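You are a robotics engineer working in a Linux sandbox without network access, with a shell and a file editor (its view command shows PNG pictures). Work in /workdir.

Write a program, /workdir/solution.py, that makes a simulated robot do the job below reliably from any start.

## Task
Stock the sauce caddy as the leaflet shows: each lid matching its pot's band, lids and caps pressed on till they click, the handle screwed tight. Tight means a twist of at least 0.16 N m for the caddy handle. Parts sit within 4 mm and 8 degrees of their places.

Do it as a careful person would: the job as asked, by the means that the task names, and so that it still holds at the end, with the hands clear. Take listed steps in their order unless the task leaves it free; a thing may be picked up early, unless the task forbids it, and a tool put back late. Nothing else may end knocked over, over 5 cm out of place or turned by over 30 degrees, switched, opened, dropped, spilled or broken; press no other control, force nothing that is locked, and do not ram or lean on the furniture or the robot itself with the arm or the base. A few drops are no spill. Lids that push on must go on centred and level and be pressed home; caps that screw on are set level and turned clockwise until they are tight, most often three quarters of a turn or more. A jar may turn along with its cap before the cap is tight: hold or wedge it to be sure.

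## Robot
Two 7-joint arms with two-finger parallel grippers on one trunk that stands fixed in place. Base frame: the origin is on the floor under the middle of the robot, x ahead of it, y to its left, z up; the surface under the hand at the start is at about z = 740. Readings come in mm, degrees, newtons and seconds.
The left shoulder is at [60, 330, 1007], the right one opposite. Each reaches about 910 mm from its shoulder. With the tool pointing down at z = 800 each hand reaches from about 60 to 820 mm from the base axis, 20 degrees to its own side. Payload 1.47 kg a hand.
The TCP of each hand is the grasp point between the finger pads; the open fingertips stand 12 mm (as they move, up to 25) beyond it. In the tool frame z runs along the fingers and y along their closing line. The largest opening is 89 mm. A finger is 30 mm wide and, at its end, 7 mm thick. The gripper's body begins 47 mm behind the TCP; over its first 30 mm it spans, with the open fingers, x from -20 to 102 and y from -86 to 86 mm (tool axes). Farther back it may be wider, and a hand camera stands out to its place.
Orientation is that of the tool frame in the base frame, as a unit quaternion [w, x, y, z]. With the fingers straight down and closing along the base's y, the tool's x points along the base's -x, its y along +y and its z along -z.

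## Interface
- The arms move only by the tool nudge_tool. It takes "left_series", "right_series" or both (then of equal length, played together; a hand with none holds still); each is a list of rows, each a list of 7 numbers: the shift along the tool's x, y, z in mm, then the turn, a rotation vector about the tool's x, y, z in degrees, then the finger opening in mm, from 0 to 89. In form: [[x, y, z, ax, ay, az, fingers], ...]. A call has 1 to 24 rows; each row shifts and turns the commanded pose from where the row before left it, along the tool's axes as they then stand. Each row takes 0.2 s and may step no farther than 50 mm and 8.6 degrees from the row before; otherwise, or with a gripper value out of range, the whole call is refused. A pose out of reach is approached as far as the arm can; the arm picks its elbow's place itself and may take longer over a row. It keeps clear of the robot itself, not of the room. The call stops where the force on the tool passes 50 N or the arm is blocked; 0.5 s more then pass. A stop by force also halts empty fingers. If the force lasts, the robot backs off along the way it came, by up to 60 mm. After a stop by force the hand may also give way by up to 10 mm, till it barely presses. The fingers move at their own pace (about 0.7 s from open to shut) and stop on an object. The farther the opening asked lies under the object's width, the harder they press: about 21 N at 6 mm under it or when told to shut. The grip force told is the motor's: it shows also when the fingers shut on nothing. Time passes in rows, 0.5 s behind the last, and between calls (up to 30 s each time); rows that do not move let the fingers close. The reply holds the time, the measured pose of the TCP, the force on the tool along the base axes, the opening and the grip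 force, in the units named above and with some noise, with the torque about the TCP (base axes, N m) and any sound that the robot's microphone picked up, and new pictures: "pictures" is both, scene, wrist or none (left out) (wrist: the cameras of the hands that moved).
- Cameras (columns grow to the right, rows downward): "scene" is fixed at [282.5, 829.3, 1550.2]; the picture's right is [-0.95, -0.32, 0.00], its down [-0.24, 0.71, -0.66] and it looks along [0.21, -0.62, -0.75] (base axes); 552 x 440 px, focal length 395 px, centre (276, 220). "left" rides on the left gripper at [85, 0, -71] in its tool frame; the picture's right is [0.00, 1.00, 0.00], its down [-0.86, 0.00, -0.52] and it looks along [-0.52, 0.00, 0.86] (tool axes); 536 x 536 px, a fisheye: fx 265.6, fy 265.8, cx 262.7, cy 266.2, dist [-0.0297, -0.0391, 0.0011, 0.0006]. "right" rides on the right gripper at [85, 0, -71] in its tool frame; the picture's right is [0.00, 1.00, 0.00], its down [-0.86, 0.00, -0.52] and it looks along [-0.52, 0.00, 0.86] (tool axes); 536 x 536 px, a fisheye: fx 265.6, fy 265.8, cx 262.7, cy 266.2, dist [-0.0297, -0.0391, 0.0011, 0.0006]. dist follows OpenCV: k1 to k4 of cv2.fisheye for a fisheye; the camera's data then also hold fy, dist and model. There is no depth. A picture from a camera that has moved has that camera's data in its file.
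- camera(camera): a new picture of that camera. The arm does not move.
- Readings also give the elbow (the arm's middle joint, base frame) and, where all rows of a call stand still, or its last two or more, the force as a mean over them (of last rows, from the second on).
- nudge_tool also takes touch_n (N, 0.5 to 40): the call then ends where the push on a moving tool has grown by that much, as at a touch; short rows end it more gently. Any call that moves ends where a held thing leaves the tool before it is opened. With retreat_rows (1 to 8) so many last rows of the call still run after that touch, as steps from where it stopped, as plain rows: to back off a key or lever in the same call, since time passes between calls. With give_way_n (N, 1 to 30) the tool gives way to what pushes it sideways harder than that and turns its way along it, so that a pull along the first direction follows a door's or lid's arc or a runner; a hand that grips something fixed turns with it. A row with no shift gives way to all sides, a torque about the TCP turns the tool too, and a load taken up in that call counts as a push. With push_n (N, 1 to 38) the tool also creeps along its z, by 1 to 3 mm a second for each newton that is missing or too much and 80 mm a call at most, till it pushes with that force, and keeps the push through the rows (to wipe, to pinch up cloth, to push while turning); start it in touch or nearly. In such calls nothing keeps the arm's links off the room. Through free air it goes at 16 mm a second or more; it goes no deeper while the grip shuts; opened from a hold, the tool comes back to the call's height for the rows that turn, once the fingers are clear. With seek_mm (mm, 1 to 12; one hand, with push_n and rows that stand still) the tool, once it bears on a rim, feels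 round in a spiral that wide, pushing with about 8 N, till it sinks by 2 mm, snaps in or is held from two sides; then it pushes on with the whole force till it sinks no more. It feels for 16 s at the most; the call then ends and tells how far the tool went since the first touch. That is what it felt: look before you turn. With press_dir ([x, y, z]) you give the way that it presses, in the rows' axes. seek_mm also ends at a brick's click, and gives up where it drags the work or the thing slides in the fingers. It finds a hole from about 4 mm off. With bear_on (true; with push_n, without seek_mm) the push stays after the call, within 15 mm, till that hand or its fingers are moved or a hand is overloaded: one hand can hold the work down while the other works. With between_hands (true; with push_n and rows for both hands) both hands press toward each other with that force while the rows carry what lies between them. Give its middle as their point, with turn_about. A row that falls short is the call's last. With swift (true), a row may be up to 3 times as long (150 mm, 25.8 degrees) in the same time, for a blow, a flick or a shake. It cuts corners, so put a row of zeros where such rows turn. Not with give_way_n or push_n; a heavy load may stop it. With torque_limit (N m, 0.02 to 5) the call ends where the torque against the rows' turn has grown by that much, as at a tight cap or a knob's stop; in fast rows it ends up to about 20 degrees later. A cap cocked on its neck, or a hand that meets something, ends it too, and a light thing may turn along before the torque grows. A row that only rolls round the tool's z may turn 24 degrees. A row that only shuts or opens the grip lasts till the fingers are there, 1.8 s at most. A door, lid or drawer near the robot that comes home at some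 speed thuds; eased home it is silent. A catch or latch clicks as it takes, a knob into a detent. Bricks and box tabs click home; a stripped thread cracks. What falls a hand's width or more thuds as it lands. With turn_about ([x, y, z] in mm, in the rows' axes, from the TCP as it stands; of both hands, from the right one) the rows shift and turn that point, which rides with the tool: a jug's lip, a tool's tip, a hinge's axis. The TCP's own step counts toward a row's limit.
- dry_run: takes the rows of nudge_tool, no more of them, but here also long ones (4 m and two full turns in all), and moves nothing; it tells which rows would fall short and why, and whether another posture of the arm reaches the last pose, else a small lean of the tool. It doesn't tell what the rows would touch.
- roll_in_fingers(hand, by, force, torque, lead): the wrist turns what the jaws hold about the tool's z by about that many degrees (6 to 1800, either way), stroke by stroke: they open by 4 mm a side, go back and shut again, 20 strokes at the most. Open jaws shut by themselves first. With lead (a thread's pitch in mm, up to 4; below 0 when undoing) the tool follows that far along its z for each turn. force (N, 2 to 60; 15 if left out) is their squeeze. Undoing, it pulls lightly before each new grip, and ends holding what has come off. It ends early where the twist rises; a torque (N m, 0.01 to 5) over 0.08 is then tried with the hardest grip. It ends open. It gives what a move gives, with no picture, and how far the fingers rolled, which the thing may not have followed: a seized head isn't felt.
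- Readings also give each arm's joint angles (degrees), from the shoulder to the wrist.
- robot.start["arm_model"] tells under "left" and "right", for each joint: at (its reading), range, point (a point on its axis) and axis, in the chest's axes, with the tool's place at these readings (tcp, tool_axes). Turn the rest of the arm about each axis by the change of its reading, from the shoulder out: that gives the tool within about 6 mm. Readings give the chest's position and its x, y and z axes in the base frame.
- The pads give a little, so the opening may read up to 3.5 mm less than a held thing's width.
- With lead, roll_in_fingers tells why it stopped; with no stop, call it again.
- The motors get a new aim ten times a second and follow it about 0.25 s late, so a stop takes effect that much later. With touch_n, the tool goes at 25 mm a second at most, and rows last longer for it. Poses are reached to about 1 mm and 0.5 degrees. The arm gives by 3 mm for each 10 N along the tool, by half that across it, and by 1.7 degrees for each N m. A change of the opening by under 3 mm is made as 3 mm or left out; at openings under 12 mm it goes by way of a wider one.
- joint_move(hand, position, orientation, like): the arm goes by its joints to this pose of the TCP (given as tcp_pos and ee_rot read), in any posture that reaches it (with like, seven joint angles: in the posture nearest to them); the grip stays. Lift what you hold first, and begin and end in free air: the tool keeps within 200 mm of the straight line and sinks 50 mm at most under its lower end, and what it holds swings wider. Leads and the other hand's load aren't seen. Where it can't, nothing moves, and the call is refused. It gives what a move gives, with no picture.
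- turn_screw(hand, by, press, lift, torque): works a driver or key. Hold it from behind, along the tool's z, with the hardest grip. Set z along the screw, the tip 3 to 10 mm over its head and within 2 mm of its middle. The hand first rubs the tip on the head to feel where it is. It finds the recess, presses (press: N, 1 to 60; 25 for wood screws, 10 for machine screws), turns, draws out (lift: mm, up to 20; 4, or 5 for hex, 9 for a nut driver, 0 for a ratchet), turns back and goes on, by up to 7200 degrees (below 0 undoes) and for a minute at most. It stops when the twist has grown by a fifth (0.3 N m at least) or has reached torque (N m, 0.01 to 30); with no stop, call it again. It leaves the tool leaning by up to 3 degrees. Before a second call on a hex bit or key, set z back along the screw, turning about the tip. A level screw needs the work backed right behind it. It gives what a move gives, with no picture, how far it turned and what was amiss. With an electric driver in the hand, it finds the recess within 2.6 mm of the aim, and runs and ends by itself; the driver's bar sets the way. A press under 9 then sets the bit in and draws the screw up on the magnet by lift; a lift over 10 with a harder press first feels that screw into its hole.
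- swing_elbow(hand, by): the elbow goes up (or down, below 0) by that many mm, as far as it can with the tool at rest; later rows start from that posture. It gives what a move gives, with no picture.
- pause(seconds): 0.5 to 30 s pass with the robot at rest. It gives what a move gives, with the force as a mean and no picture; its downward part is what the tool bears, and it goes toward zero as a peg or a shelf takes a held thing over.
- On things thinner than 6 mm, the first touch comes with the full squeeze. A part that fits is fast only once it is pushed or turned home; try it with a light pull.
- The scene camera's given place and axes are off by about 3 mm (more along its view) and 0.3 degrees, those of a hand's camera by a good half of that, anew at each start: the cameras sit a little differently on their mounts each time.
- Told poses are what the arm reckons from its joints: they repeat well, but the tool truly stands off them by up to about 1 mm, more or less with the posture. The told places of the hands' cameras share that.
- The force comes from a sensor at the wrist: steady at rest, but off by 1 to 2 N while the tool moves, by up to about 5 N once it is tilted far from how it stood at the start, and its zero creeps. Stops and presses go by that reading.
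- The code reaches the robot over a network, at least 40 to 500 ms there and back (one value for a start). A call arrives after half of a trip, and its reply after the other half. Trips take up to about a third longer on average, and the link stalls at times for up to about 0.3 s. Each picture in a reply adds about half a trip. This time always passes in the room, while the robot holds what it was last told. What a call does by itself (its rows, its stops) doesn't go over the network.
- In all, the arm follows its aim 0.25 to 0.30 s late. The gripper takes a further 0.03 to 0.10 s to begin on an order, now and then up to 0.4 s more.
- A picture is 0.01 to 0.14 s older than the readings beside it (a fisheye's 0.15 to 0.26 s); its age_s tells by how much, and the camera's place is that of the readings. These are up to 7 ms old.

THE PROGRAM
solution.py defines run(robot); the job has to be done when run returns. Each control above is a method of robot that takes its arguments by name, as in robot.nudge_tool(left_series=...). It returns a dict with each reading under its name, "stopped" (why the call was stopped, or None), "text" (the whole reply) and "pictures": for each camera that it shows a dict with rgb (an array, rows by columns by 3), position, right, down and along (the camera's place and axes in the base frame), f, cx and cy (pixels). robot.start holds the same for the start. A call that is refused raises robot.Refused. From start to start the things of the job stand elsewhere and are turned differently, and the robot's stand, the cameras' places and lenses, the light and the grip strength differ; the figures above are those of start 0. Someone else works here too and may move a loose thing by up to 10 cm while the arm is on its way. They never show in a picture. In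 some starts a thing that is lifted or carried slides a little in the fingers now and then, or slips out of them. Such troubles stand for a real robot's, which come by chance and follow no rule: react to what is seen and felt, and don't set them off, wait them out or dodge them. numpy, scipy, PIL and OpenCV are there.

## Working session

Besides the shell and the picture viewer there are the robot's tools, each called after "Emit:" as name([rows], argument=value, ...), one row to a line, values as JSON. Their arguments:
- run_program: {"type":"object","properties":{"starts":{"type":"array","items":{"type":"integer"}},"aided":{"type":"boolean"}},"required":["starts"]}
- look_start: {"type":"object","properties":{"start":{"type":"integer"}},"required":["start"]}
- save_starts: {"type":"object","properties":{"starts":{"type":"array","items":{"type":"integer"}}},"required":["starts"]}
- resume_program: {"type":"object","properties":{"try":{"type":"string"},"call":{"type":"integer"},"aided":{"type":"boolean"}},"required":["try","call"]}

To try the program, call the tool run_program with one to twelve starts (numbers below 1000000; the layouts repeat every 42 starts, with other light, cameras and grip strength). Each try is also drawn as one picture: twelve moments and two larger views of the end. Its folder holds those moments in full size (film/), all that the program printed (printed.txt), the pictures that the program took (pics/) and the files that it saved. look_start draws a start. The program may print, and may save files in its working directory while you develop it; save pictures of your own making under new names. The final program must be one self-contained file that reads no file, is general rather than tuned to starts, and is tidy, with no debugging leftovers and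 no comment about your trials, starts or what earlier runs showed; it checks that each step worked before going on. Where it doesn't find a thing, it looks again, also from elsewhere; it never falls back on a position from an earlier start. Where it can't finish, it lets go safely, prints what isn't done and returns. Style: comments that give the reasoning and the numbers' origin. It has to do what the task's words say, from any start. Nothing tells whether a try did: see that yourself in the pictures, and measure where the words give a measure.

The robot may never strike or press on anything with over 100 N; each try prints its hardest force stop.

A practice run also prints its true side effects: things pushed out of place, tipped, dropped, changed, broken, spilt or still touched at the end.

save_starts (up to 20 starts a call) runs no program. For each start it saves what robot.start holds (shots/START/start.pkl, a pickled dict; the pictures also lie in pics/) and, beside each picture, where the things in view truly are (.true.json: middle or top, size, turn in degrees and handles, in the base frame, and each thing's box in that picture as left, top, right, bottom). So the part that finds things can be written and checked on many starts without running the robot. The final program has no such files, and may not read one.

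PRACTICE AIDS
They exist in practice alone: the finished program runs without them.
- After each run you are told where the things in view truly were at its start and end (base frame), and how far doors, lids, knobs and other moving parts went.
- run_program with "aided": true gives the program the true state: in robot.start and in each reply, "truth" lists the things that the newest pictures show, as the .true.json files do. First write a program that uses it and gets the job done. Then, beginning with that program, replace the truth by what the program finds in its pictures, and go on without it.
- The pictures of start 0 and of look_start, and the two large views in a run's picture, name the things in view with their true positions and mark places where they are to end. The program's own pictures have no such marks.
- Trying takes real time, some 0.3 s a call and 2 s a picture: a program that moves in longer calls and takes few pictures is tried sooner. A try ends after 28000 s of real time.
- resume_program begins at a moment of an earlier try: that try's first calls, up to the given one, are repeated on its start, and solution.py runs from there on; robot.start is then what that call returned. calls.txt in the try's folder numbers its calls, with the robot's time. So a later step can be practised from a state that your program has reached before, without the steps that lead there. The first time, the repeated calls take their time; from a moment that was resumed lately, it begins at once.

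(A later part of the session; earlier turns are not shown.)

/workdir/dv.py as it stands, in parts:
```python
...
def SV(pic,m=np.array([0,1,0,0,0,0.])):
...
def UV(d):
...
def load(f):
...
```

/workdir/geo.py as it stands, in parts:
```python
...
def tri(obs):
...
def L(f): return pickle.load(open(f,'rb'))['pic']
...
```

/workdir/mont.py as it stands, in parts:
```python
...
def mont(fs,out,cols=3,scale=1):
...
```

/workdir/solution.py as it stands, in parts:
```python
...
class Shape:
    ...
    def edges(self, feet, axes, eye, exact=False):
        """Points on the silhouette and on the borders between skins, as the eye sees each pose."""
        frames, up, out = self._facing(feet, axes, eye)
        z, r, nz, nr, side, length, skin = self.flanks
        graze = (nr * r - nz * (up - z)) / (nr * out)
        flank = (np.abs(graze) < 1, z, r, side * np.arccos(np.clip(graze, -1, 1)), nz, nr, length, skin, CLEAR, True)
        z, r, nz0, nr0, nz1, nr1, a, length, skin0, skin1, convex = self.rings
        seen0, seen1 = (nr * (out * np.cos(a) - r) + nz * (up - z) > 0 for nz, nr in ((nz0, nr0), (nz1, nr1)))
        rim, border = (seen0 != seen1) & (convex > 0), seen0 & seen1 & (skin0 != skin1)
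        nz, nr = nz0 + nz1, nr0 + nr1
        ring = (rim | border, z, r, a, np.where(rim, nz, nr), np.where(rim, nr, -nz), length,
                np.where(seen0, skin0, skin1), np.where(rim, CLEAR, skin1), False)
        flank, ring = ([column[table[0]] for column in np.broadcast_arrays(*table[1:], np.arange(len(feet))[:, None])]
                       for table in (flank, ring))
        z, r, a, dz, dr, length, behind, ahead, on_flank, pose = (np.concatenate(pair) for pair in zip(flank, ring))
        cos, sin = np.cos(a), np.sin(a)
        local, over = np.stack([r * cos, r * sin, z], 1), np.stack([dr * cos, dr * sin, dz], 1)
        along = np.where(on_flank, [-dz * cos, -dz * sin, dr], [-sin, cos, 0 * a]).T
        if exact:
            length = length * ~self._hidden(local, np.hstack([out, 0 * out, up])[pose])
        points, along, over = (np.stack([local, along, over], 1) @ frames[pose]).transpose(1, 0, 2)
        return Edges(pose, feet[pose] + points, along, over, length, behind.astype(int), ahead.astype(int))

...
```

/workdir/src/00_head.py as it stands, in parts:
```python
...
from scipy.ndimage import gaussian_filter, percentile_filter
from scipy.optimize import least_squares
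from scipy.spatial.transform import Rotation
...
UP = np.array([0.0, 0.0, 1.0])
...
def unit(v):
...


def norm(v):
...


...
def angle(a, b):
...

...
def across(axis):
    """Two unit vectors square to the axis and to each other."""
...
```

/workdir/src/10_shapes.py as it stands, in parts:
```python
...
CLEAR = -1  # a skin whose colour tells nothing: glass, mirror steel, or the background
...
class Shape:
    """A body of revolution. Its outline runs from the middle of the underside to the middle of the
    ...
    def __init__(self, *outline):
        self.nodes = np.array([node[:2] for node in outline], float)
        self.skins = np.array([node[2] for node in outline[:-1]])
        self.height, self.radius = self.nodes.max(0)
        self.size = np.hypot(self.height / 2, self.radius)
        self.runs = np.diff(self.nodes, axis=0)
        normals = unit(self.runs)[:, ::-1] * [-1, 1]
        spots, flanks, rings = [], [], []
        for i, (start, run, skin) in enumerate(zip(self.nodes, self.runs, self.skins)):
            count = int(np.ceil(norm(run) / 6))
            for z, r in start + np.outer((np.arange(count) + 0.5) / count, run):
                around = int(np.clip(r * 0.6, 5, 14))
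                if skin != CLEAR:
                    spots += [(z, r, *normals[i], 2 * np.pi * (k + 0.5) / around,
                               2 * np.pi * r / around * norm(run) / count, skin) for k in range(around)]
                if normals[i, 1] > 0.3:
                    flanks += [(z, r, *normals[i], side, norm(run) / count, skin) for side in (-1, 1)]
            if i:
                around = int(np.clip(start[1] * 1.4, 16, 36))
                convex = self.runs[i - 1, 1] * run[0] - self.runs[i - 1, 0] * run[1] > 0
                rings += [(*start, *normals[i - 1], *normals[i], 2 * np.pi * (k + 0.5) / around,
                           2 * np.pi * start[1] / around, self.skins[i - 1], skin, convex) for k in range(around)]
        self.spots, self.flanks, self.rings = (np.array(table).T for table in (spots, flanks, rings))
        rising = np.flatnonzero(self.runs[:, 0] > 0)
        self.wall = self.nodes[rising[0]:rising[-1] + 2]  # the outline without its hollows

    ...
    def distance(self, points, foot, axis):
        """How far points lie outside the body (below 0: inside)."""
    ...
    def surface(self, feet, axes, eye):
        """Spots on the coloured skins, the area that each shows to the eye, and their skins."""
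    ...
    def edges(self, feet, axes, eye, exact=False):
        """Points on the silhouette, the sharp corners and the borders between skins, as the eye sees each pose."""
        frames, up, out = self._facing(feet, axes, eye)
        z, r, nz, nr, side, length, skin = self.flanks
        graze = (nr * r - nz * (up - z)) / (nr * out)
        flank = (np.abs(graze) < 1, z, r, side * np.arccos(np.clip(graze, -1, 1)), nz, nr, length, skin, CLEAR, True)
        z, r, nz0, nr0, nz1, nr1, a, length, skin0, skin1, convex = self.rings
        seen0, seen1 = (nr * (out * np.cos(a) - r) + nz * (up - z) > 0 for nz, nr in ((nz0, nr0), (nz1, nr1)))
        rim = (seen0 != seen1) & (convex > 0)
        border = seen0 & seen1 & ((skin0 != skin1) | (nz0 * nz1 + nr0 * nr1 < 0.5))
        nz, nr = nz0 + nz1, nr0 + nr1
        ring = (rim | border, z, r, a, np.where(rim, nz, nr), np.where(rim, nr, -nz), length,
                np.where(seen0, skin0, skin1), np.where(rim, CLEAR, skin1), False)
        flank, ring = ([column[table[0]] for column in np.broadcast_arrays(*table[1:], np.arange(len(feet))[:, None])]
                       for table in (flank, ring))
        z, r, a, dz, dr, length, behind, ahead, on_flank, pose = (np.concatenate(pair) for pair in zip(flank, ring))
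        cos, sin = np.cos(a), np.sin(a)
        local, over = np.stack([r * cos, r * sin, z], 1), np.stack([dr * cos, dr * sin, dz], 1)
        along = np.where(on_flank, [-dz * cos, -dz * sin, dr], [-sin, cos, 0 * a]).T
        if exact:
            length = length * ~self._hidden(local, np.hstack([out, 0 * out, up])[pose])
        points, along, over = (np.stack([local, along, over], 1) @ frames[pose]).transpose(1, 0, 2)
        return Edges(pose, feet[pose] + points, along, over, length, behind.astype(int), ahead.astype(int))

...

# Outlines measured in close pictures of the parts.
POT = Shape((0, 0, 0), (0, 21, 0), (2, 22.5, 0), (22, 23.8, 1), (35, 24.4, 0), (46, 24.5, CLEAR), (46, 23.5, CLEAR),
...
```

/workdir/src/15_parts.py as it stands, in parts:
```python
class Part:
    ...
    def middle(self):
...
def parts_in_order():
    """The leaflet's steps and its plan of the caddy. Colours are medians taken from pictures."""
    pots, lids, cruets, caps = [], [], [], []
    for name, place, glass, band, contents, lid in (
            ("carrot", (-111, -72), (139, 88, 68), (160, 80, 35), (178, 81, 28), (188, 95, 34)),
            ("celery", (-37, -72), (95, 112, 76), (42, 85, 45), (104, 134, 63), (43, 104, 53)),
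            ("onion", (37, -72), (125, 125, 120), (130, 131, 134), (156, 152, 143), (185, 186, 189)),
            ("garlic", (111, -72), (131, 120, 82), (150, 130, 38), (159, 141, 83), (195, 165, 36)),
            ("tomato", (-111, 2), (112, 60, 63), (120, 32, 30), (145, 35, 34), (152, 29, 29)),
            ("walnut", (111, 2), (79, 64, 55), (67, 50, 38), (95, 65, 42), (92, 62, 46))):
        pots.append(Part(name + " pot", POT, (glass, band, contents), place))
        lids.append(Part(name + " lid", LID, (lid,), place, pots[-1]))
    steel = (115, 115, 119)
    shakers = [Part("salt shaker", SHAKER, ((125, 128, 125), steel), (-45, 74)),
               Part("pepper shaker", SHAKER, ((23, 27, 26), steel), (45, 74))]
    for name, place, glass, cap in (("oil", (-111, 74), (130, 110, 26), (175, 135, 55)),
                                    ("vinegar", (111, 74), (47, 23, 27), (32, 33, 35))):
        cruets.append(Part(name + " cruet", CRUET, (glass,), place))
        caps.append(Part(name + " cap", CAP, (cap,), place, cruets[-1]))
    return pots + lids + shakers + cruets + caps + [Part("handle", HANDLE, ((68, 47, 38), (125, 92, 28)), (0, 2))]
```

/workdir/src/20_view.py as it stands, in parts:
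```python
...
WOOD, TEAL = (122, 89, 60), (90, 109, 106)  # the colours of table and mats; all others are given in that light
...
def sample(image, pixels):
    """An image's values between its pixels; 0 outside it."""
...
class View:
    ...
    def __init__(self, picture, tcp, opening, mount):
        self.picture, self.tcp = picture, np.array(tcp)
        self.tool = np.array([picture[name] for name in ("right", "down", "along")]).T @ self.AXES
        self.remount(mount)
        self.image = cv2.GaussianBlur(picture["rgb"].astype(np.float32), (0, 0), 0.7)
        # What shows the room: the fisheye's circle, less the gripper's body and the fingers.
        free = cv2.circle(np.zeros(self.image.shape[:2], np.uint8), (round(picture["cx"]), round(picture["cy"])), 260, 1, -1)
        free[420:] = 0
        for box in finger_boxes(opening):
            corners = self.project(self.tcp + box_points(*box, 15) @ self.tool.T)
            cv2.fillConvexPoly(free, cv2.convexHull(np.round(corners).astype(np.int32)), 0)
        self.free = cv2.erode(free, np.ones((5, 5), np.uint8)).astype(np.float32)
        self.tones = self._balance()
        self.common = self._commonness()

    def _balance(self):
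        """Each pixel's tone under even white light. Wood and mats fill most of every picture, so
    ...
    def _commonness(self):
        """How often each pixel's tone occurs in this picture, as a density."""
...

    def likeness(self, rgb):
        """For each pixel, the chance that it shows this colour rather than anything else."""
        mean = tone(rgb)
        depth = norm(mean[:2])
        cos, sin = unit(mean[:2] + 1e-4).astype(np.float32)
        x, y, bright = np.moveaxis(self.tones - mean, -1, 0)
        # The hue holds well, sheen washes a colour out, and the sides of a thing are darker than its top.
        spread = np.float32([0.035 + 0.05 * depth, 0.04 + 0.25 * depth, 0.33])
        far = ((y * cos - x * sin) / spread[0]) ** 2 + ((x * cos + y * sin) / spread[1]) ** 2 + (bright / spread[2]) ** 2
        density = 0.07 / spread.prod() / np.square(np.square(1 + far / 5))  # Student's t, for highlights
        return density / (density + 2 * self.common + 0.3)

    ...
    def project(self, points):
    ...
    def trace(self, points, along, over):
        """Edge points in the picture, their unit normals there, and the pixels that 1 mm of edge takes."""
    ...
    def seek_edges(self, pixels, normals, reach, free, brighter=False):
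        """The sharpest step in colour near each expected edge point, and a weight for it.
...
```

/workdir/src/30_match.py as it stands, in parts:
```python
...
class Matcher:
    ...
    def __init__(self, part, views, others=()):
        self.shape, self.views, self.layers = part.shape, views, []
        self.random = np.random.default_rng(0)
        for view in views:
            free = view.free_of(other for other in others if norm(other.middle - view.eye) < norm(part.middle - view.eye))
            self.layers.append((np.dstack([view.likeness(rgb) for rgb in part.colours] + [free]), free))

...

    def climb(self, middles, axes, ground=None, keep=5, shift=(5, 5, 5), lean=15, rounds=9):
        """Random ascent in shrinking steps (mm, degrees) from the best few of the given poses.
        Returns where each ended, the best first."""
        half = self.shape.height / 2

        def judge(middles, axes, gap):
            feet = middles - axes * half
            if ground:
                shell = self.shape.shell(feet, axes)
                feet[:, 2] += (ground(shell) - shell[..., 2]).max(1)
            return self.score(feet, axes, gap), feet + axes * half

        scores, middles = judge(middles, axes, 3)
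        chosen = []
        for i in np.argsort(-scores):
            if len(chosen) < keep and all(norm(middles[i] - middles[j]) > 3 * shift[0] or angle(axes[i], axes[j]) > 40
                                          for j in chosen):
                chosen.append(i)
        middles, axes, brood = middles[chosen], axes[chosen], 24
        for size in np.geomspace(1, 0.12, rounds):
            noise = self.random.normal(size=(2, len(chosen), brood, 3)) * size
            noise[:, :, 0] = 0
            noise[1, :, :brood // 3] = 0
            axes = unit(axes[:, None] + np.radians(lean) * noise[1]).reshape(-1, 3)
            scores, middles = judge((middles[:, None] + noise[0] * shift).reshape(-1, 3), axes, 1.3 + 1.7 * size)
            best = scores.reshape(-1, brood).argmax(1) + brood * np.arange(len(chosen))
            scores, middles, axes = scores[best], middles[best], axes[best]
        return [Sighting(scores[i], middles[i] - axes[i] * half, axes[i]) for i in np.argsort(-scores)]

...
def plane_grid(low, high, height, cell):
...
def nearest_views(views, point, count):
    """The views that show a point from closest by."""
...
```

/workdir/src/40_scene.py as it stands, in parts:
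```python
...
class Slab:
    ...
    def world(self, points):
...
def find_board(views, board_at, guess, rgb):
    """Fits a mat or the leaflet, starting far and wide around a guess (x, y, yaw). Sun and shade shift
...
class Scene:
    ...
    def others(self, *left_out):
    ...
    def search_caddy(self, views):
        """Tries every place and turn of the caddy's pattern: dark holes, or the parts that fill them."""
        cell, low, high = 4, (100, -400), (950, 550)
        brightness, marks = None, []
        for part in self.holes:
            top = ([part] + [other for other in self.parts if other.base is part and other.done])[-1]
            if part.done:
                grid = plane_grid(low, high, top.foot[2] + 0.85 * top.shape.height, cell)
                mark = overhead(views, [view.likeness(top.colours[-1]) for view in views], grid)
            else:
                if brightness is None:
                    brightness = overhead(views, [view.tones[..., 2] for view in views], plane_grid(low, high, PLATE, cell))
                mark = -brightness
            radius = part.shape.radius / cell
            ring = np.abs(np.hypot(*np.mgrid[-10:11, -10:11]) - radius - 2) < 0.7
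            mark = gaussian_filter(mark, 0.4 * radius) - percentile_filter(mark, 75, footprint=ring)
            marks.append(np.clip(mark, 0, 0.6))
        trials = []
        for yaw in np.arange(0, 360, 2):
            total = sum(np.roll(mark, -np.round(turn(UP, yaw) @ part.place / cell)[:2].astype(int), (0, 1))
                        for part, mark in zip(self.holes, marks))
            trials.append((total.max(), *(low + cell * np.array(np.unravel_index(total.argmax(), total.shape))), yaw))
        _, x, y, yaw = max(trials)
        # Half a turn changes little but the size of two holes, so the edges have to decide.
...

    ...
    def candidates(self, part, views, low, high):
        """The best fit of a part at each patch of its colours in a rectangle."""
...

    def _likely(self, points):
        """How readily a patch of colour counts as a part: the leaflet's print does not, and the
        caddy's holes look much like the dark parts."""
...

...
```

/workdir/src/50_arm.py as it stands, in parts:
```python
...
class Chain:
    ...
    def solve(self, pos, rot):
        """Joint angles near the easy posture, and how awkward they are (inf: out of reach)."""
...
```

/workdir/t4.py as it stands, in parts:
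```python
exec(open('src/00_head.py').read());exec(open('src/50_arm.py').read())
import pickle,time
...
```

View /workdir/v/a.png

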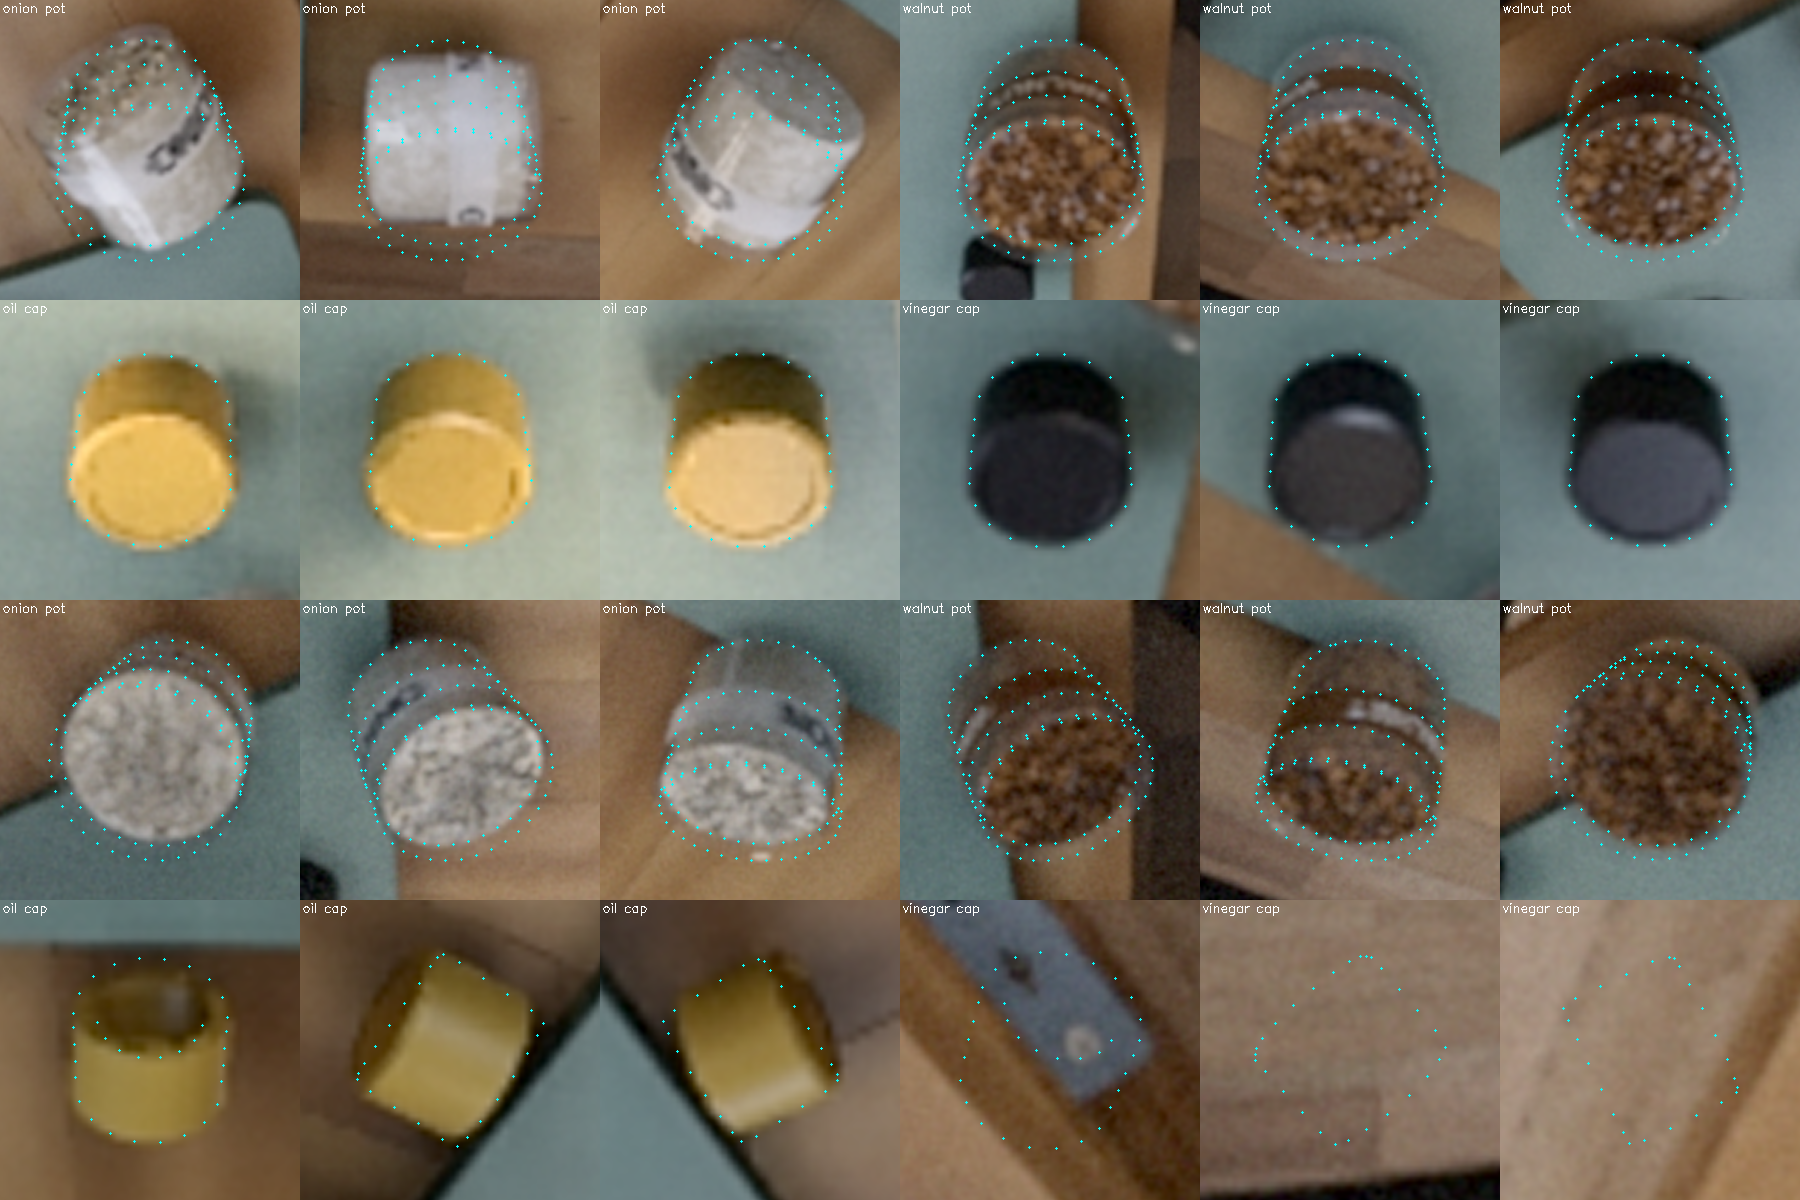

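```bash
cd /workdir && python3 - <<'E'
s=open('src/10_shapes.py').read()
s=s.replace("rim, border = (seen0 != seen1) & (convex > 0), seen0 & seen1 & (skin0 != skin1)","rim = (seen0 != seen1) & (convex > 0)\n        border = seen0 & seen1 & ((skin0 != skin1) | (nz0 * nz1 + nr0 * nr1 < 0.5))")
s=s.replace("Points on the silhouette and on the borders between skins,","Points on the silhouette, the sharp corners and the borders between skins,")
open('src/10_shapes.py','w').write(s)
E
cat > t12.py <<'E'
from dv import *
M={'POT':(lambda a:Shape((0,0,0),(0,a[0],0),(2,a[1],0),(a[2],a[3],1),(a[4],a[5],0),(a[6],a[7],CLEAR),(a[8],a[9],2),(a[8],0)),[20.5,22,20,23.8,33,24.4,44,23.5,39,23]),
'LID':(lambda a:Shape((a[0],0,0),(a[0],a[1],0),(a[2],a[3],0),(a[2],0)),[-1,28,10,27.7]),
'SHAKER':(lambda a:Shape((a[0],0,0),(a[0],a[1],0),(a[2],a[3],CLEAR),(a[4],a[5],1),(a[6],12,1),(a[7],6,1),(a[7]+1,0)),[0,15.5,50,16,58,16,63,65.5]),
'CRUET':(lambda a:Shape((a[0],0,0),(a[0],a[1],0),(a[2],a[3],0),(a[4],a[5],0),(a[6],a[5],0),(a[6],0)),[0,20,64,20,80,8,95]),
'CAP':(lambda a:Shape((a[0],0,0),(a[0],a[1],0),(a[2],a[3],0),(a[2],0)),[-1,13,17,12.7]),
'HANDLE':(lambda a:Shape((0,0,1),(0,a[0],1),(a[1],a[0],1),(a[1],a[2],0),(a[3],a[2],0),(a[4],a[5],0),(a[6],a[5],0),(a[7],a[8],0),(a[7],0)),[10.5,19,6.5,108,115,15.5,136,139,12])}
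data={k:[] for k in M}
for s in (8,17):
  D,sc=load(f'runs/015_start{s}/fit.pkl')
  for p in sc.parts:
    k=[k for k in M if globals()[k] is p.shape][0]; t=D['T'].get(p.name)
    if k!='HANDLE':
        if angle(p.axis,UP)>5 or (t and t['tilt']>2) or (s==8 and p.name=='carrot pot'): continue
        p.foot=np.r_[p.middle[:2],750 if p.foot[2]>744 else 740]; p.axis=UP
    data[k].append([p.foot,p.axis,[UV(d) for d in D['close'][p.name]['views']]])
for k,(f,a) in M.items():
    a=np.array(a,float); n=len(a); N=len(data[k]); x=np.r_[a,np.zeros(5*N)]; x0=x.copy(); free=[5,5,5,5,5] if k=='HANDLE' else [5,5,.001,.001,.001]
    def pts(x):
        sh=f(x[:n]); o=[]
        for i,(ft,ax,vs) in enumerate(data[k]):
            d=x[n+5*i:n+5*i+5]
            for v in vs: o.append((v,sh.edges((ft+d[:3])[None],unit(ax+np.radians(d[3:])@np.array(across(ax)))[None],v.eye,True)))
        return o
    for it in range(8):
        x=x+np.random.normal(size=len(x))*1e-4
        B=[(v,*v.trace(e.points,e.along,e.over)[:2],e.length>0) for v,e in pts(x)]; F=[v.seek_edges(px,nn,2,v.free) for v,px,nn,_ in B]
        b=np.concatenate([((q-px)*nn).sum(1) for (v,px,nn,_),(q,w) in zip(B,F)]); w=np.concatenate([w*m for (_,_,_,m),(q,w) in zip(B,F)])/(1+(b/.5)**2)
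        J=np.array([np.concatenate([((v.project(e.points)-px)*nn).sum(1) for (v,e),(_,px,nn,_) in zip(pts(x+1e-6*d),B)])*1e6 if j<n or free[(j-n)%5]>1 else 0*b for j,d in enumerate(np.eye(len(x)))])
        Pr=np.diag(1/np.r_[[3]*n,free*N]**2); x=x+np.linalg.solve(J*w@J.T+Pr,J*w@b-Pr@(x-x0))
    print(k,N,x[:n],np.median(abs(b[w>0])).round(2))
E
time python3 t12.py
```

```text
POT 8 [20.5  22.52 19.84 24.58 32.16 24.56 44.82 23.53 38.43 23.28] 0.25
LID 6 [-2.19 27.86  9.15 28.02] 0.25
SHAKER 4 [-0.45 15.36 49.8  15.73 59.69 15.72 63.61 65.5 ] 0.25
CRUET 2 [ 0.35 19.54 60.31 19.34 78.47  8.6  92.66] 0.5
CAP 2 [-2.04 13.09 15.92 13.42] 0.25
HANDLE 2 [ 11.34  19.82   7.03 107.61 116.5   15.38 135.15 138.39  13.44] 0.25
real	0m26.612s
user	0m25.650s
sys	0m0.860s
```

```bash
cd /workdir && python3 - <<'E'
s=open('src/10_shapes.py').read()
a=s.index('# Outlines measured')
s=s[:a]+'''# Outlines fitted to close pictures of the parts. Skins: a pot's glass, band and contents; a lid's
# outside; a cap's outside and inside; a shaker's body and dome; the handle's wood and brass.
POT = Shape((0, 0, 0), (0, 21, 0), (2.5, 22.5, 0), (20.8, 24.4, 1), (33.1, 24.5, 0), (45.8, 23.6, CLEAR), (39.4, 23.3, 2), (39.4, 0))
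LID = Shape((0, 0, 0), (0, 27.9, 0), (11, 28, 0), (11, 0))
SHAKER = Shape((0, 0, 0), (0, 15.3, 0), (50.6, 15.7, CLEAR), (60.5, 15.7, 1), (64.4, 12, 1), (66.3, 6, 1), (66.3, 0))
CRUET = Shape((0, 0, 0), (0, 19.6, 0), (62, 19.6, 0), (79.5, 8.6, 0), (94, 8.6, 0), (94, 0))
CAP = Shape((15, 0, 1), (15, 10.3, 1), (0, 10.3, 0), (0, 13.1, 0), (17.8, 13.3, 0), (17.8, 0))
HANDLE = Shape((0, 0, 1), (0, 11.2, 1), (19.8, 11.2, 1), (19.8, 7, 0), (107.6, 7, 0), (116.5, 15.4, 0), (135.2, 15.4, 0),
               (138.4, 13.4, 0), (138.4, 0))
'''
s=s.replace('''                if skin != CLEAR:
                    spots''','''                if skin != CLEAR and normals[i, 1] >= 0:
                    spots''')
open('src/10_shapes.py','w').write(s)
s=open('src/15_parts.py').read()
s=s.replace('CAP, (cap,), place','CAP, (cap, 0.3 * np.array(cap) + 4), place')
open('src/15_parts.py','w').write(s)
s=open('src/20_view.py').read()
s=s.replace('''        self.common = self._commonness()
''','''        self.common = self._commonness()
        self.lines, self.grain = self._structure()
''')
s=s.replace('''    def likeness(''','''    def _structure(self):
        """From the structure tensor: each pixel's edge as (cos, sin) of twice its normal's angle, scaled
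        by how well it stands out, sharp and blurred; and how grainy the picture is there, 0 to 1."""
        scale = 4 * (cv2.GaussianBlur(self.image.mean(2), (0, 0), 2)[..., None] + 25)
        dx, dy = (cv2.Sobel(self.image - 0.5 * self.image.mean(2, keepdims=True), -1, *order) / scale for order in ((1, 0), (0, 1)))
        tensor = np.dstack([np.sum(dx * dx - dy * dy, 2), np.sum(2 * dx * dy, 2), np.sum(dx * dx + dy * dy, 2)])
        wide = cv2.GaussianBlur(tensor, (0, 0), 2)
        lines = tensor[..., :2] / (0.6 * tensor[..., 2:] + wide[..., 2:] + 0.06 ** 2)
        grain = wide[..., 2] - norm(wide[..., :2])
        return np.dstack([lines, 1.6 * cv2.GaussianBlur(lines, (0, 0), 2.5)]), grain / (grain + 0.15 * wide[..., 2] + 0.04 ** 2)

    def likeness(''')
s=s.replace('''spread = np.float32([0.035 + 0.05 * depth, 0.04 + 0.25 * depth, 0.33])
''','''spread = np.float32([0.035 + 0.05 * depth, 0.04 + 0.25 * depth, 0.33])
        bright = np.maximum(bright, 0.65 * bright)
''')
open('src/20_view.py','w').write(s)
s=open('src/30_match.py').read()
a=s.index('            self.layers.append'); b=s.index('    def climb')
s=s[:a]+'''            layers = np.dstack([view.likeness(rgb) for rgb in part.colours] + [free])
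            if self.shape is POT:  # only the chopped contents are grainy, which tells a pot from its lid
                layers[..., 2] *= 0.4 + 0.8 * view.grain
            else:
                layers[..., 0] *= 1.1 - 0.8 * view.grain
            self.layers.append((layers, free))

    def score(self, feet, axes, blur=0.0):
        """0 to 1 for each pose: a third each for the right colours inside its outline, for their
        ending at the outline, and for edges that run along it. Blur (0 to 1) forgives a few pixels."""
        sums = np.zeros((4, len(feet)))
        for view, (layers, _) in zip(self.views, self.layers):
            near = 1 / norm(feet + axes * self.shape.height / 2 - view.eye) ** 2
            points, area, skins = self.shape.surface(feet, axes, view.eye)
            seen = sample(layers, view.project(points))
            sums[0] += near * np.sum(area * seen[..., -1] * seen[:, np.arange(len(skins)), skins], 1)
            sums[1] += near * np.sum(area * (0.1 + 0.9 * seen[..., -1]), 1)
            edges = self.shape.edges(feet, axes, view.eye)
            pixels, normals, scale = view.trace(edges.points, edges.along, edges.over)
            behind, ahead = (sample(layers, pixels + side * (1.5 + 2 * blur) * normals) for side in (-1, 1))
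            rows, (cos, sin) = np.arange(len(pixels)), normals.T
            change = ((behind - ahead)[rows, edges.behind] * (edges.behind != CLEAR)
                      + (ahead - behind)[rows, edges.ahead] * (edges.ahead != CLEAR))
            line = np.sum(sample(view.lines, pixels).reshape(-1, 2, 2).T * np.array([cos * cos - sin * sin, 2 * cos * sin])[:, None], 0)
            value = np.minimum(change, 1) + [1 - blur, blur] @ line * np.where(edges.behind == edges.ahead, 1.6, 1)
            length = edges.length * scale * norm(edges.points - view.eye)
            free = behind[:, -1] * ahead[:, -1]
            sums[2] += near * np.bincount(edges.pose, length * free * value, len(feet))
            sums[3] += near * np.bincount(edges.pose, length * (0.1 + 0.9 * free), len(feet))
        return (sums[0] / (sums[1] + 1e-9) + sums[2] / (sums[3] + 1e-9)) / 3

'''+s[b:]
s=s.replace('def judge(middles, axes, gap)','def judge(middles, axes, blur)').replace('self.score(feet, axes, gap)','self.score(feet, axes, blur)').replace('judge(middles, axes, 3)','judge(middles, axes, 1)').replace('1.3 + 1.7 * size','size')
open('src/30_match.py','w').write(s)
s=open('src/40_scene.py').read()
s=s.replace('''    def _likely(self, points):''','''    def identify(self, parts, views, low, high, refuted=()):
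        """Gives each of these parts one of its candidates, so that no two share a thing and the scores
        add up best. `refuted` lists (part, middle) pairs that a closer look has ruled out."""
        things, scores = [], {}
        for row, part in enumerate(parts):
            for sighting in self.candidates(part, views, low, high):
                middle = sighting.foot + sighting.axis * part.shape.height / 2
                if any(part is other and norm(middle - place) < 20 for other, place in refuted) or any(
                        other.shape.distance(middle, other.foot, other.axis) < 0 for other in self.others(*parts)):
                    continue
                column = next((i for i, thing in enumerate(things) if norm((thing - middle)[:2]) < 22), len(things))
                if column == len(things):
                    things.append(middle)
                scores.setdefault((row, column), sighting)
        table = np.zeros((len(parts), len(things) + len(parts)))
        for key, sighting in scores.items():
            table[key] = sighting.score
        for part, key in zip(parts, zip(*linear_sum_assignment(table, maximize=True))):
            part.foot, part.axis = scores[key][1:] if key in scores else (None, UP)

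    def _likely(self, points):''')
s=s.replace('view.likeness(top.colours[-1])','view.likeness(top.colours[top.shape.skins[-1]])')
open('src/40_scene.py','w').write(s)
s=open('src/00_head.py').read().replace('import least_squares','import least_squares, linear_sum_assignment'); open('src/00_head.py','w').write(s)
E
python3 t11.py runs/015_start{8,17}/data.pkl | cut -c1-120
```

```text
carrot pot     0.4s [(0.35, 0), (0.25, 96), (0.23, 76), (0.23, 90)] -> 0.37 2.0 0 [-0.4  0.4 -1. ]
celery pot     0.4s [(0.52, 0), (0.52, 0), (0.52, 0), (0.51, 0)] -> 0.55 0.2 0 [-0.   0.5 -1.4]
onion pot      0.3s [(0.34, 88), (0.28, 4), (0.28, 89), (0.27, 58)] -> 0.36 89.7 90 [ 0.3 -0.3 -1.4]
garlic pot     0.3s [(0.54, 0), (0.53, 0), (0.53, 0), (0.44, 6)] -> 0.54 1.1 0 [ 0.5 -0.3 -1.1]
tomato pot     0.4s [(0.46, 0), (0.45, 0), (0.45, 0), (0.42, 2)] -> 0.48 0.2 0 [ 0.   0.4 -1.4]
walnut pot     0.4s [(0.31, 0), (0.3, 2), (0.22, 89), (0.21, 45)] -> 0.31 0.4 0 [ 0.2 -0.1 -1. ]
carrot lid     0.2s [(0.29, 33), (0.28, 44), (0.27, 33), (0.27, 31)] -> 0.28 32.0 21 [-167.7 -124.8   14.5]
celery lid     0.2s [(0.54, 16), (0.54, 16), (0.53, 14), (0.53, 17)] -> 0.57 17.2 18 [-0.1  0.5 -2.2]
onion lid      0.2s [(0.72, 0), (0.71, 0), (0.71, 0), (0.7, 0)] -> 0.74 0.4 0 [ 0.1 -0.1 -2.3]
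garlic lid     0.2s [(0.58, 18), (0.57, 17), (0.57, 19), (0.57, 18)] -> 0.55 19.8 20 [ 0.   0.2 -1.6]
tomato lid     0.2s [(0.5, 0), (0.48, 0), (0.45, 6), (0.44, 1)] -> 0.55 1.4 0 [ 0.3  0.2 -2.4]
walnut lid     0.1s [(0.23, 24), (0.23, 43), (0.22, 33), (0.21, 38)] -> 0.23 25.6 None [ 328.2 -184.   766. ]
salt shaker    0.2s [(0.63, 0), (0.6, 1), (0.47, 3), (0.32, 30)] -> 0.64 0.5 0 [-0.   0.2 -0.5]
pepper shaker  0.2s [(0.58, 0), (0.49, 2), (0.31, 9), (0.31, 16)] -> 0.59 0.2 0 [-0.7 -0.4 -0.7]
oil cruet      0.2s [(0.48, 90), (0.41, 94), (0.36, 85), (0.32, 90)] -> 0.52 89.0 90 [ 0.1  0.1 -2.1]
vinegar cruet  0.2s [(0.34, 90), (0.34, 91), (0.34, 89), (0.24, 90)] -> 0.4 89.6 90 [-0.2 -0.5 -2.5]
oil cap        0.1s [(0.5, 0), (0.35, 51), (0.35, 40), (0.34, 43)] -> 0.54 2.1 None [549.2 475.2 757. ]
vinegar cap    0.1s [(0.47, 0), (0.34, 58), (0.33, 48), (0.32, 46)] -> 0.51 1.6 None [ 356.4 -112.3  757.3]
handle         0.3s [(0.4, 79), (0.25, 90), (0.25, 93), (0.24, 93)] -> 0.42 78.9 None [670.5 -50.7 761.4]
carrot pot     0.3s [(0.45, 0), (0.43, 0), (0.3, 93), (0.27, 95)] -> 0.45 1.4 0 [-0.3  0.3 -1. ]
celery pot     0.3s [(0.53, 0), (0.52, 0), (0.52, 0), (0.52, 1)] -> 0.54 0.4 0 [-0.6  0.9 -1. ]
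onion pot      0.3s [(0.41, 20), (0.41, 21), (0.4, 19), (0.38, 28)] -> 0.41 20.2 19 [ 0.4  0.1 -1.2]
garlic pot     0.2s [(0.57, 0), (0.56, 0), (0.34, 96), (0.32, 42)] -> 0.56 0.8 0 [-0.1  0.1 -1.1]
tomato pot     0.2s [(0.48, 0), (0.47, 1), (0.29, 91), (0.28, 45)] -> 0.49 0.1 0 [-0.8  1.  -1.1]
walnut pot     0.2s [(0.39, 19), (0.39, 18), (0.39, 17), (0.38, 20)] -> 0.4 19.5 20 [-0.4  0.2 -1.4]
carrot lid     0.1s [(0.27, 34), (0.26, 33), (0.26, 45), (0.26, 37)] -> 0.25 33.9 0 [-81.9   2.5  13.8]
celery lid     0.2s [(0.63, 0), (0.62, 0), (0.61, 0), (0.61, 0)] -> 0.7 1.1 0 [-0.5  0.1 -2.4]
onion lid      0.2s [(0.69, 0), (0.69, 0), (0.68, 0), (0.68, 0)] -> 0.7 0.9 0 [-0.2  0.1 -2.2]
garlic lid     0.2s [(0.61, 13), (0.61, 13), (0.61, 14), (0.6, 13)] -> 0.6 14.1 15 [ 0.5  0.1 -2.1]
tomato lid     0.2s [(0.52, 0), (0.51, 0), (0.51, 0), (0.5, 0)] -> 0.55 0.9 0 [-0.3 -0.1 -2.3]
walnut lid     0.2s [(0.52, 0), (0.51, 0), (0.51, 0), (0.49, 0)] -> 0.57 1.2 None [ 542.6 -137.8  753.7]
salt shaker    0.3s [(0.53, 1), (0.3, 30), (0.22, 120), (0.21, 64)] -> 0.56 0.2 0 [-0.   0.6 -0.5]
pepper shaker  0.3s [(0.53, 0), (0.3, 8), (0.25, 20), (0.24, 30)] -> 0.55 0.1 0 [-0.1  0.5 -0.9]
oil cruet      0.3s [(0.57, 0), (0.56, 0), (0.55, 0), (0.4, 3)] -> 0.56 0.2 0 [ 0.1  0.9 -1.1]
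vinegar cruet  0.3s [(0.34, 0), (0.33, 0), (0.32, 0), (0.31, 1)] -> 0.37 0.7 0 [ 0.3  0.6 -2. ]
oil cap        0.2s [(0.43, 78), (0.43, 14), (0.43, 100), (0.41, 21)] -> 0.42 76.6 None [530.6 575.1 753.6]
vinegar cap    0.2s [(0.08, 74), (0.07, 72), (0.04, 86), (0.04, 30)] -> 0.08 74.4 None [ 302.3 -362.9  754.2]
handle         0.4s [(0.41, 92), (0.29, 92), (0.22, 92), (0.19, 83)] -> 0.44 92.7 None [575.  -61.7 757.5]
```

```bash
cd /workdir && cat > t13.py <<'E'
from dv import *
import geo
o=[]
for s in (0,2,3,6,8,9,11,13,22,26,31,34):
    D=pickle.load(open(f'sv/{s}.pkl','rb')); vs=[SV(p) for p in D['pics'][3::2]]; C=np.array(D['truth'][0]['centre']); m=find_board(vs,mat_at,(C[0]-20,C[1]-310,0),TEAL)
    g=m.world(plane_grid((60,-80),(170,40),5,.5)); v=nearest_views(vs,g[100,100],1)[0]; im=sample(v.image,v.project(g)); im=np.clip(im/np.median(im)*130,0,255).astype(np.uint8); im[::40]//=2; im[:,::40]//=2; o.append(im)
c=geo.L('runs/009_start8/handle1.pkl'); o.append(cv2.resize(c['rgb'][230:270,378:418]*2,(220,220),interpolation=cv2.INTER_CUBIC))
print(geo.tri([(c,(396,248)),(geo.L('runs/009_start8/vin1.pkl'),(173,316))]))
mont(o,'v/a.png',7)
E
python3 t13.py
```

```text
[ 611.01 -142.63  750.24]
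```

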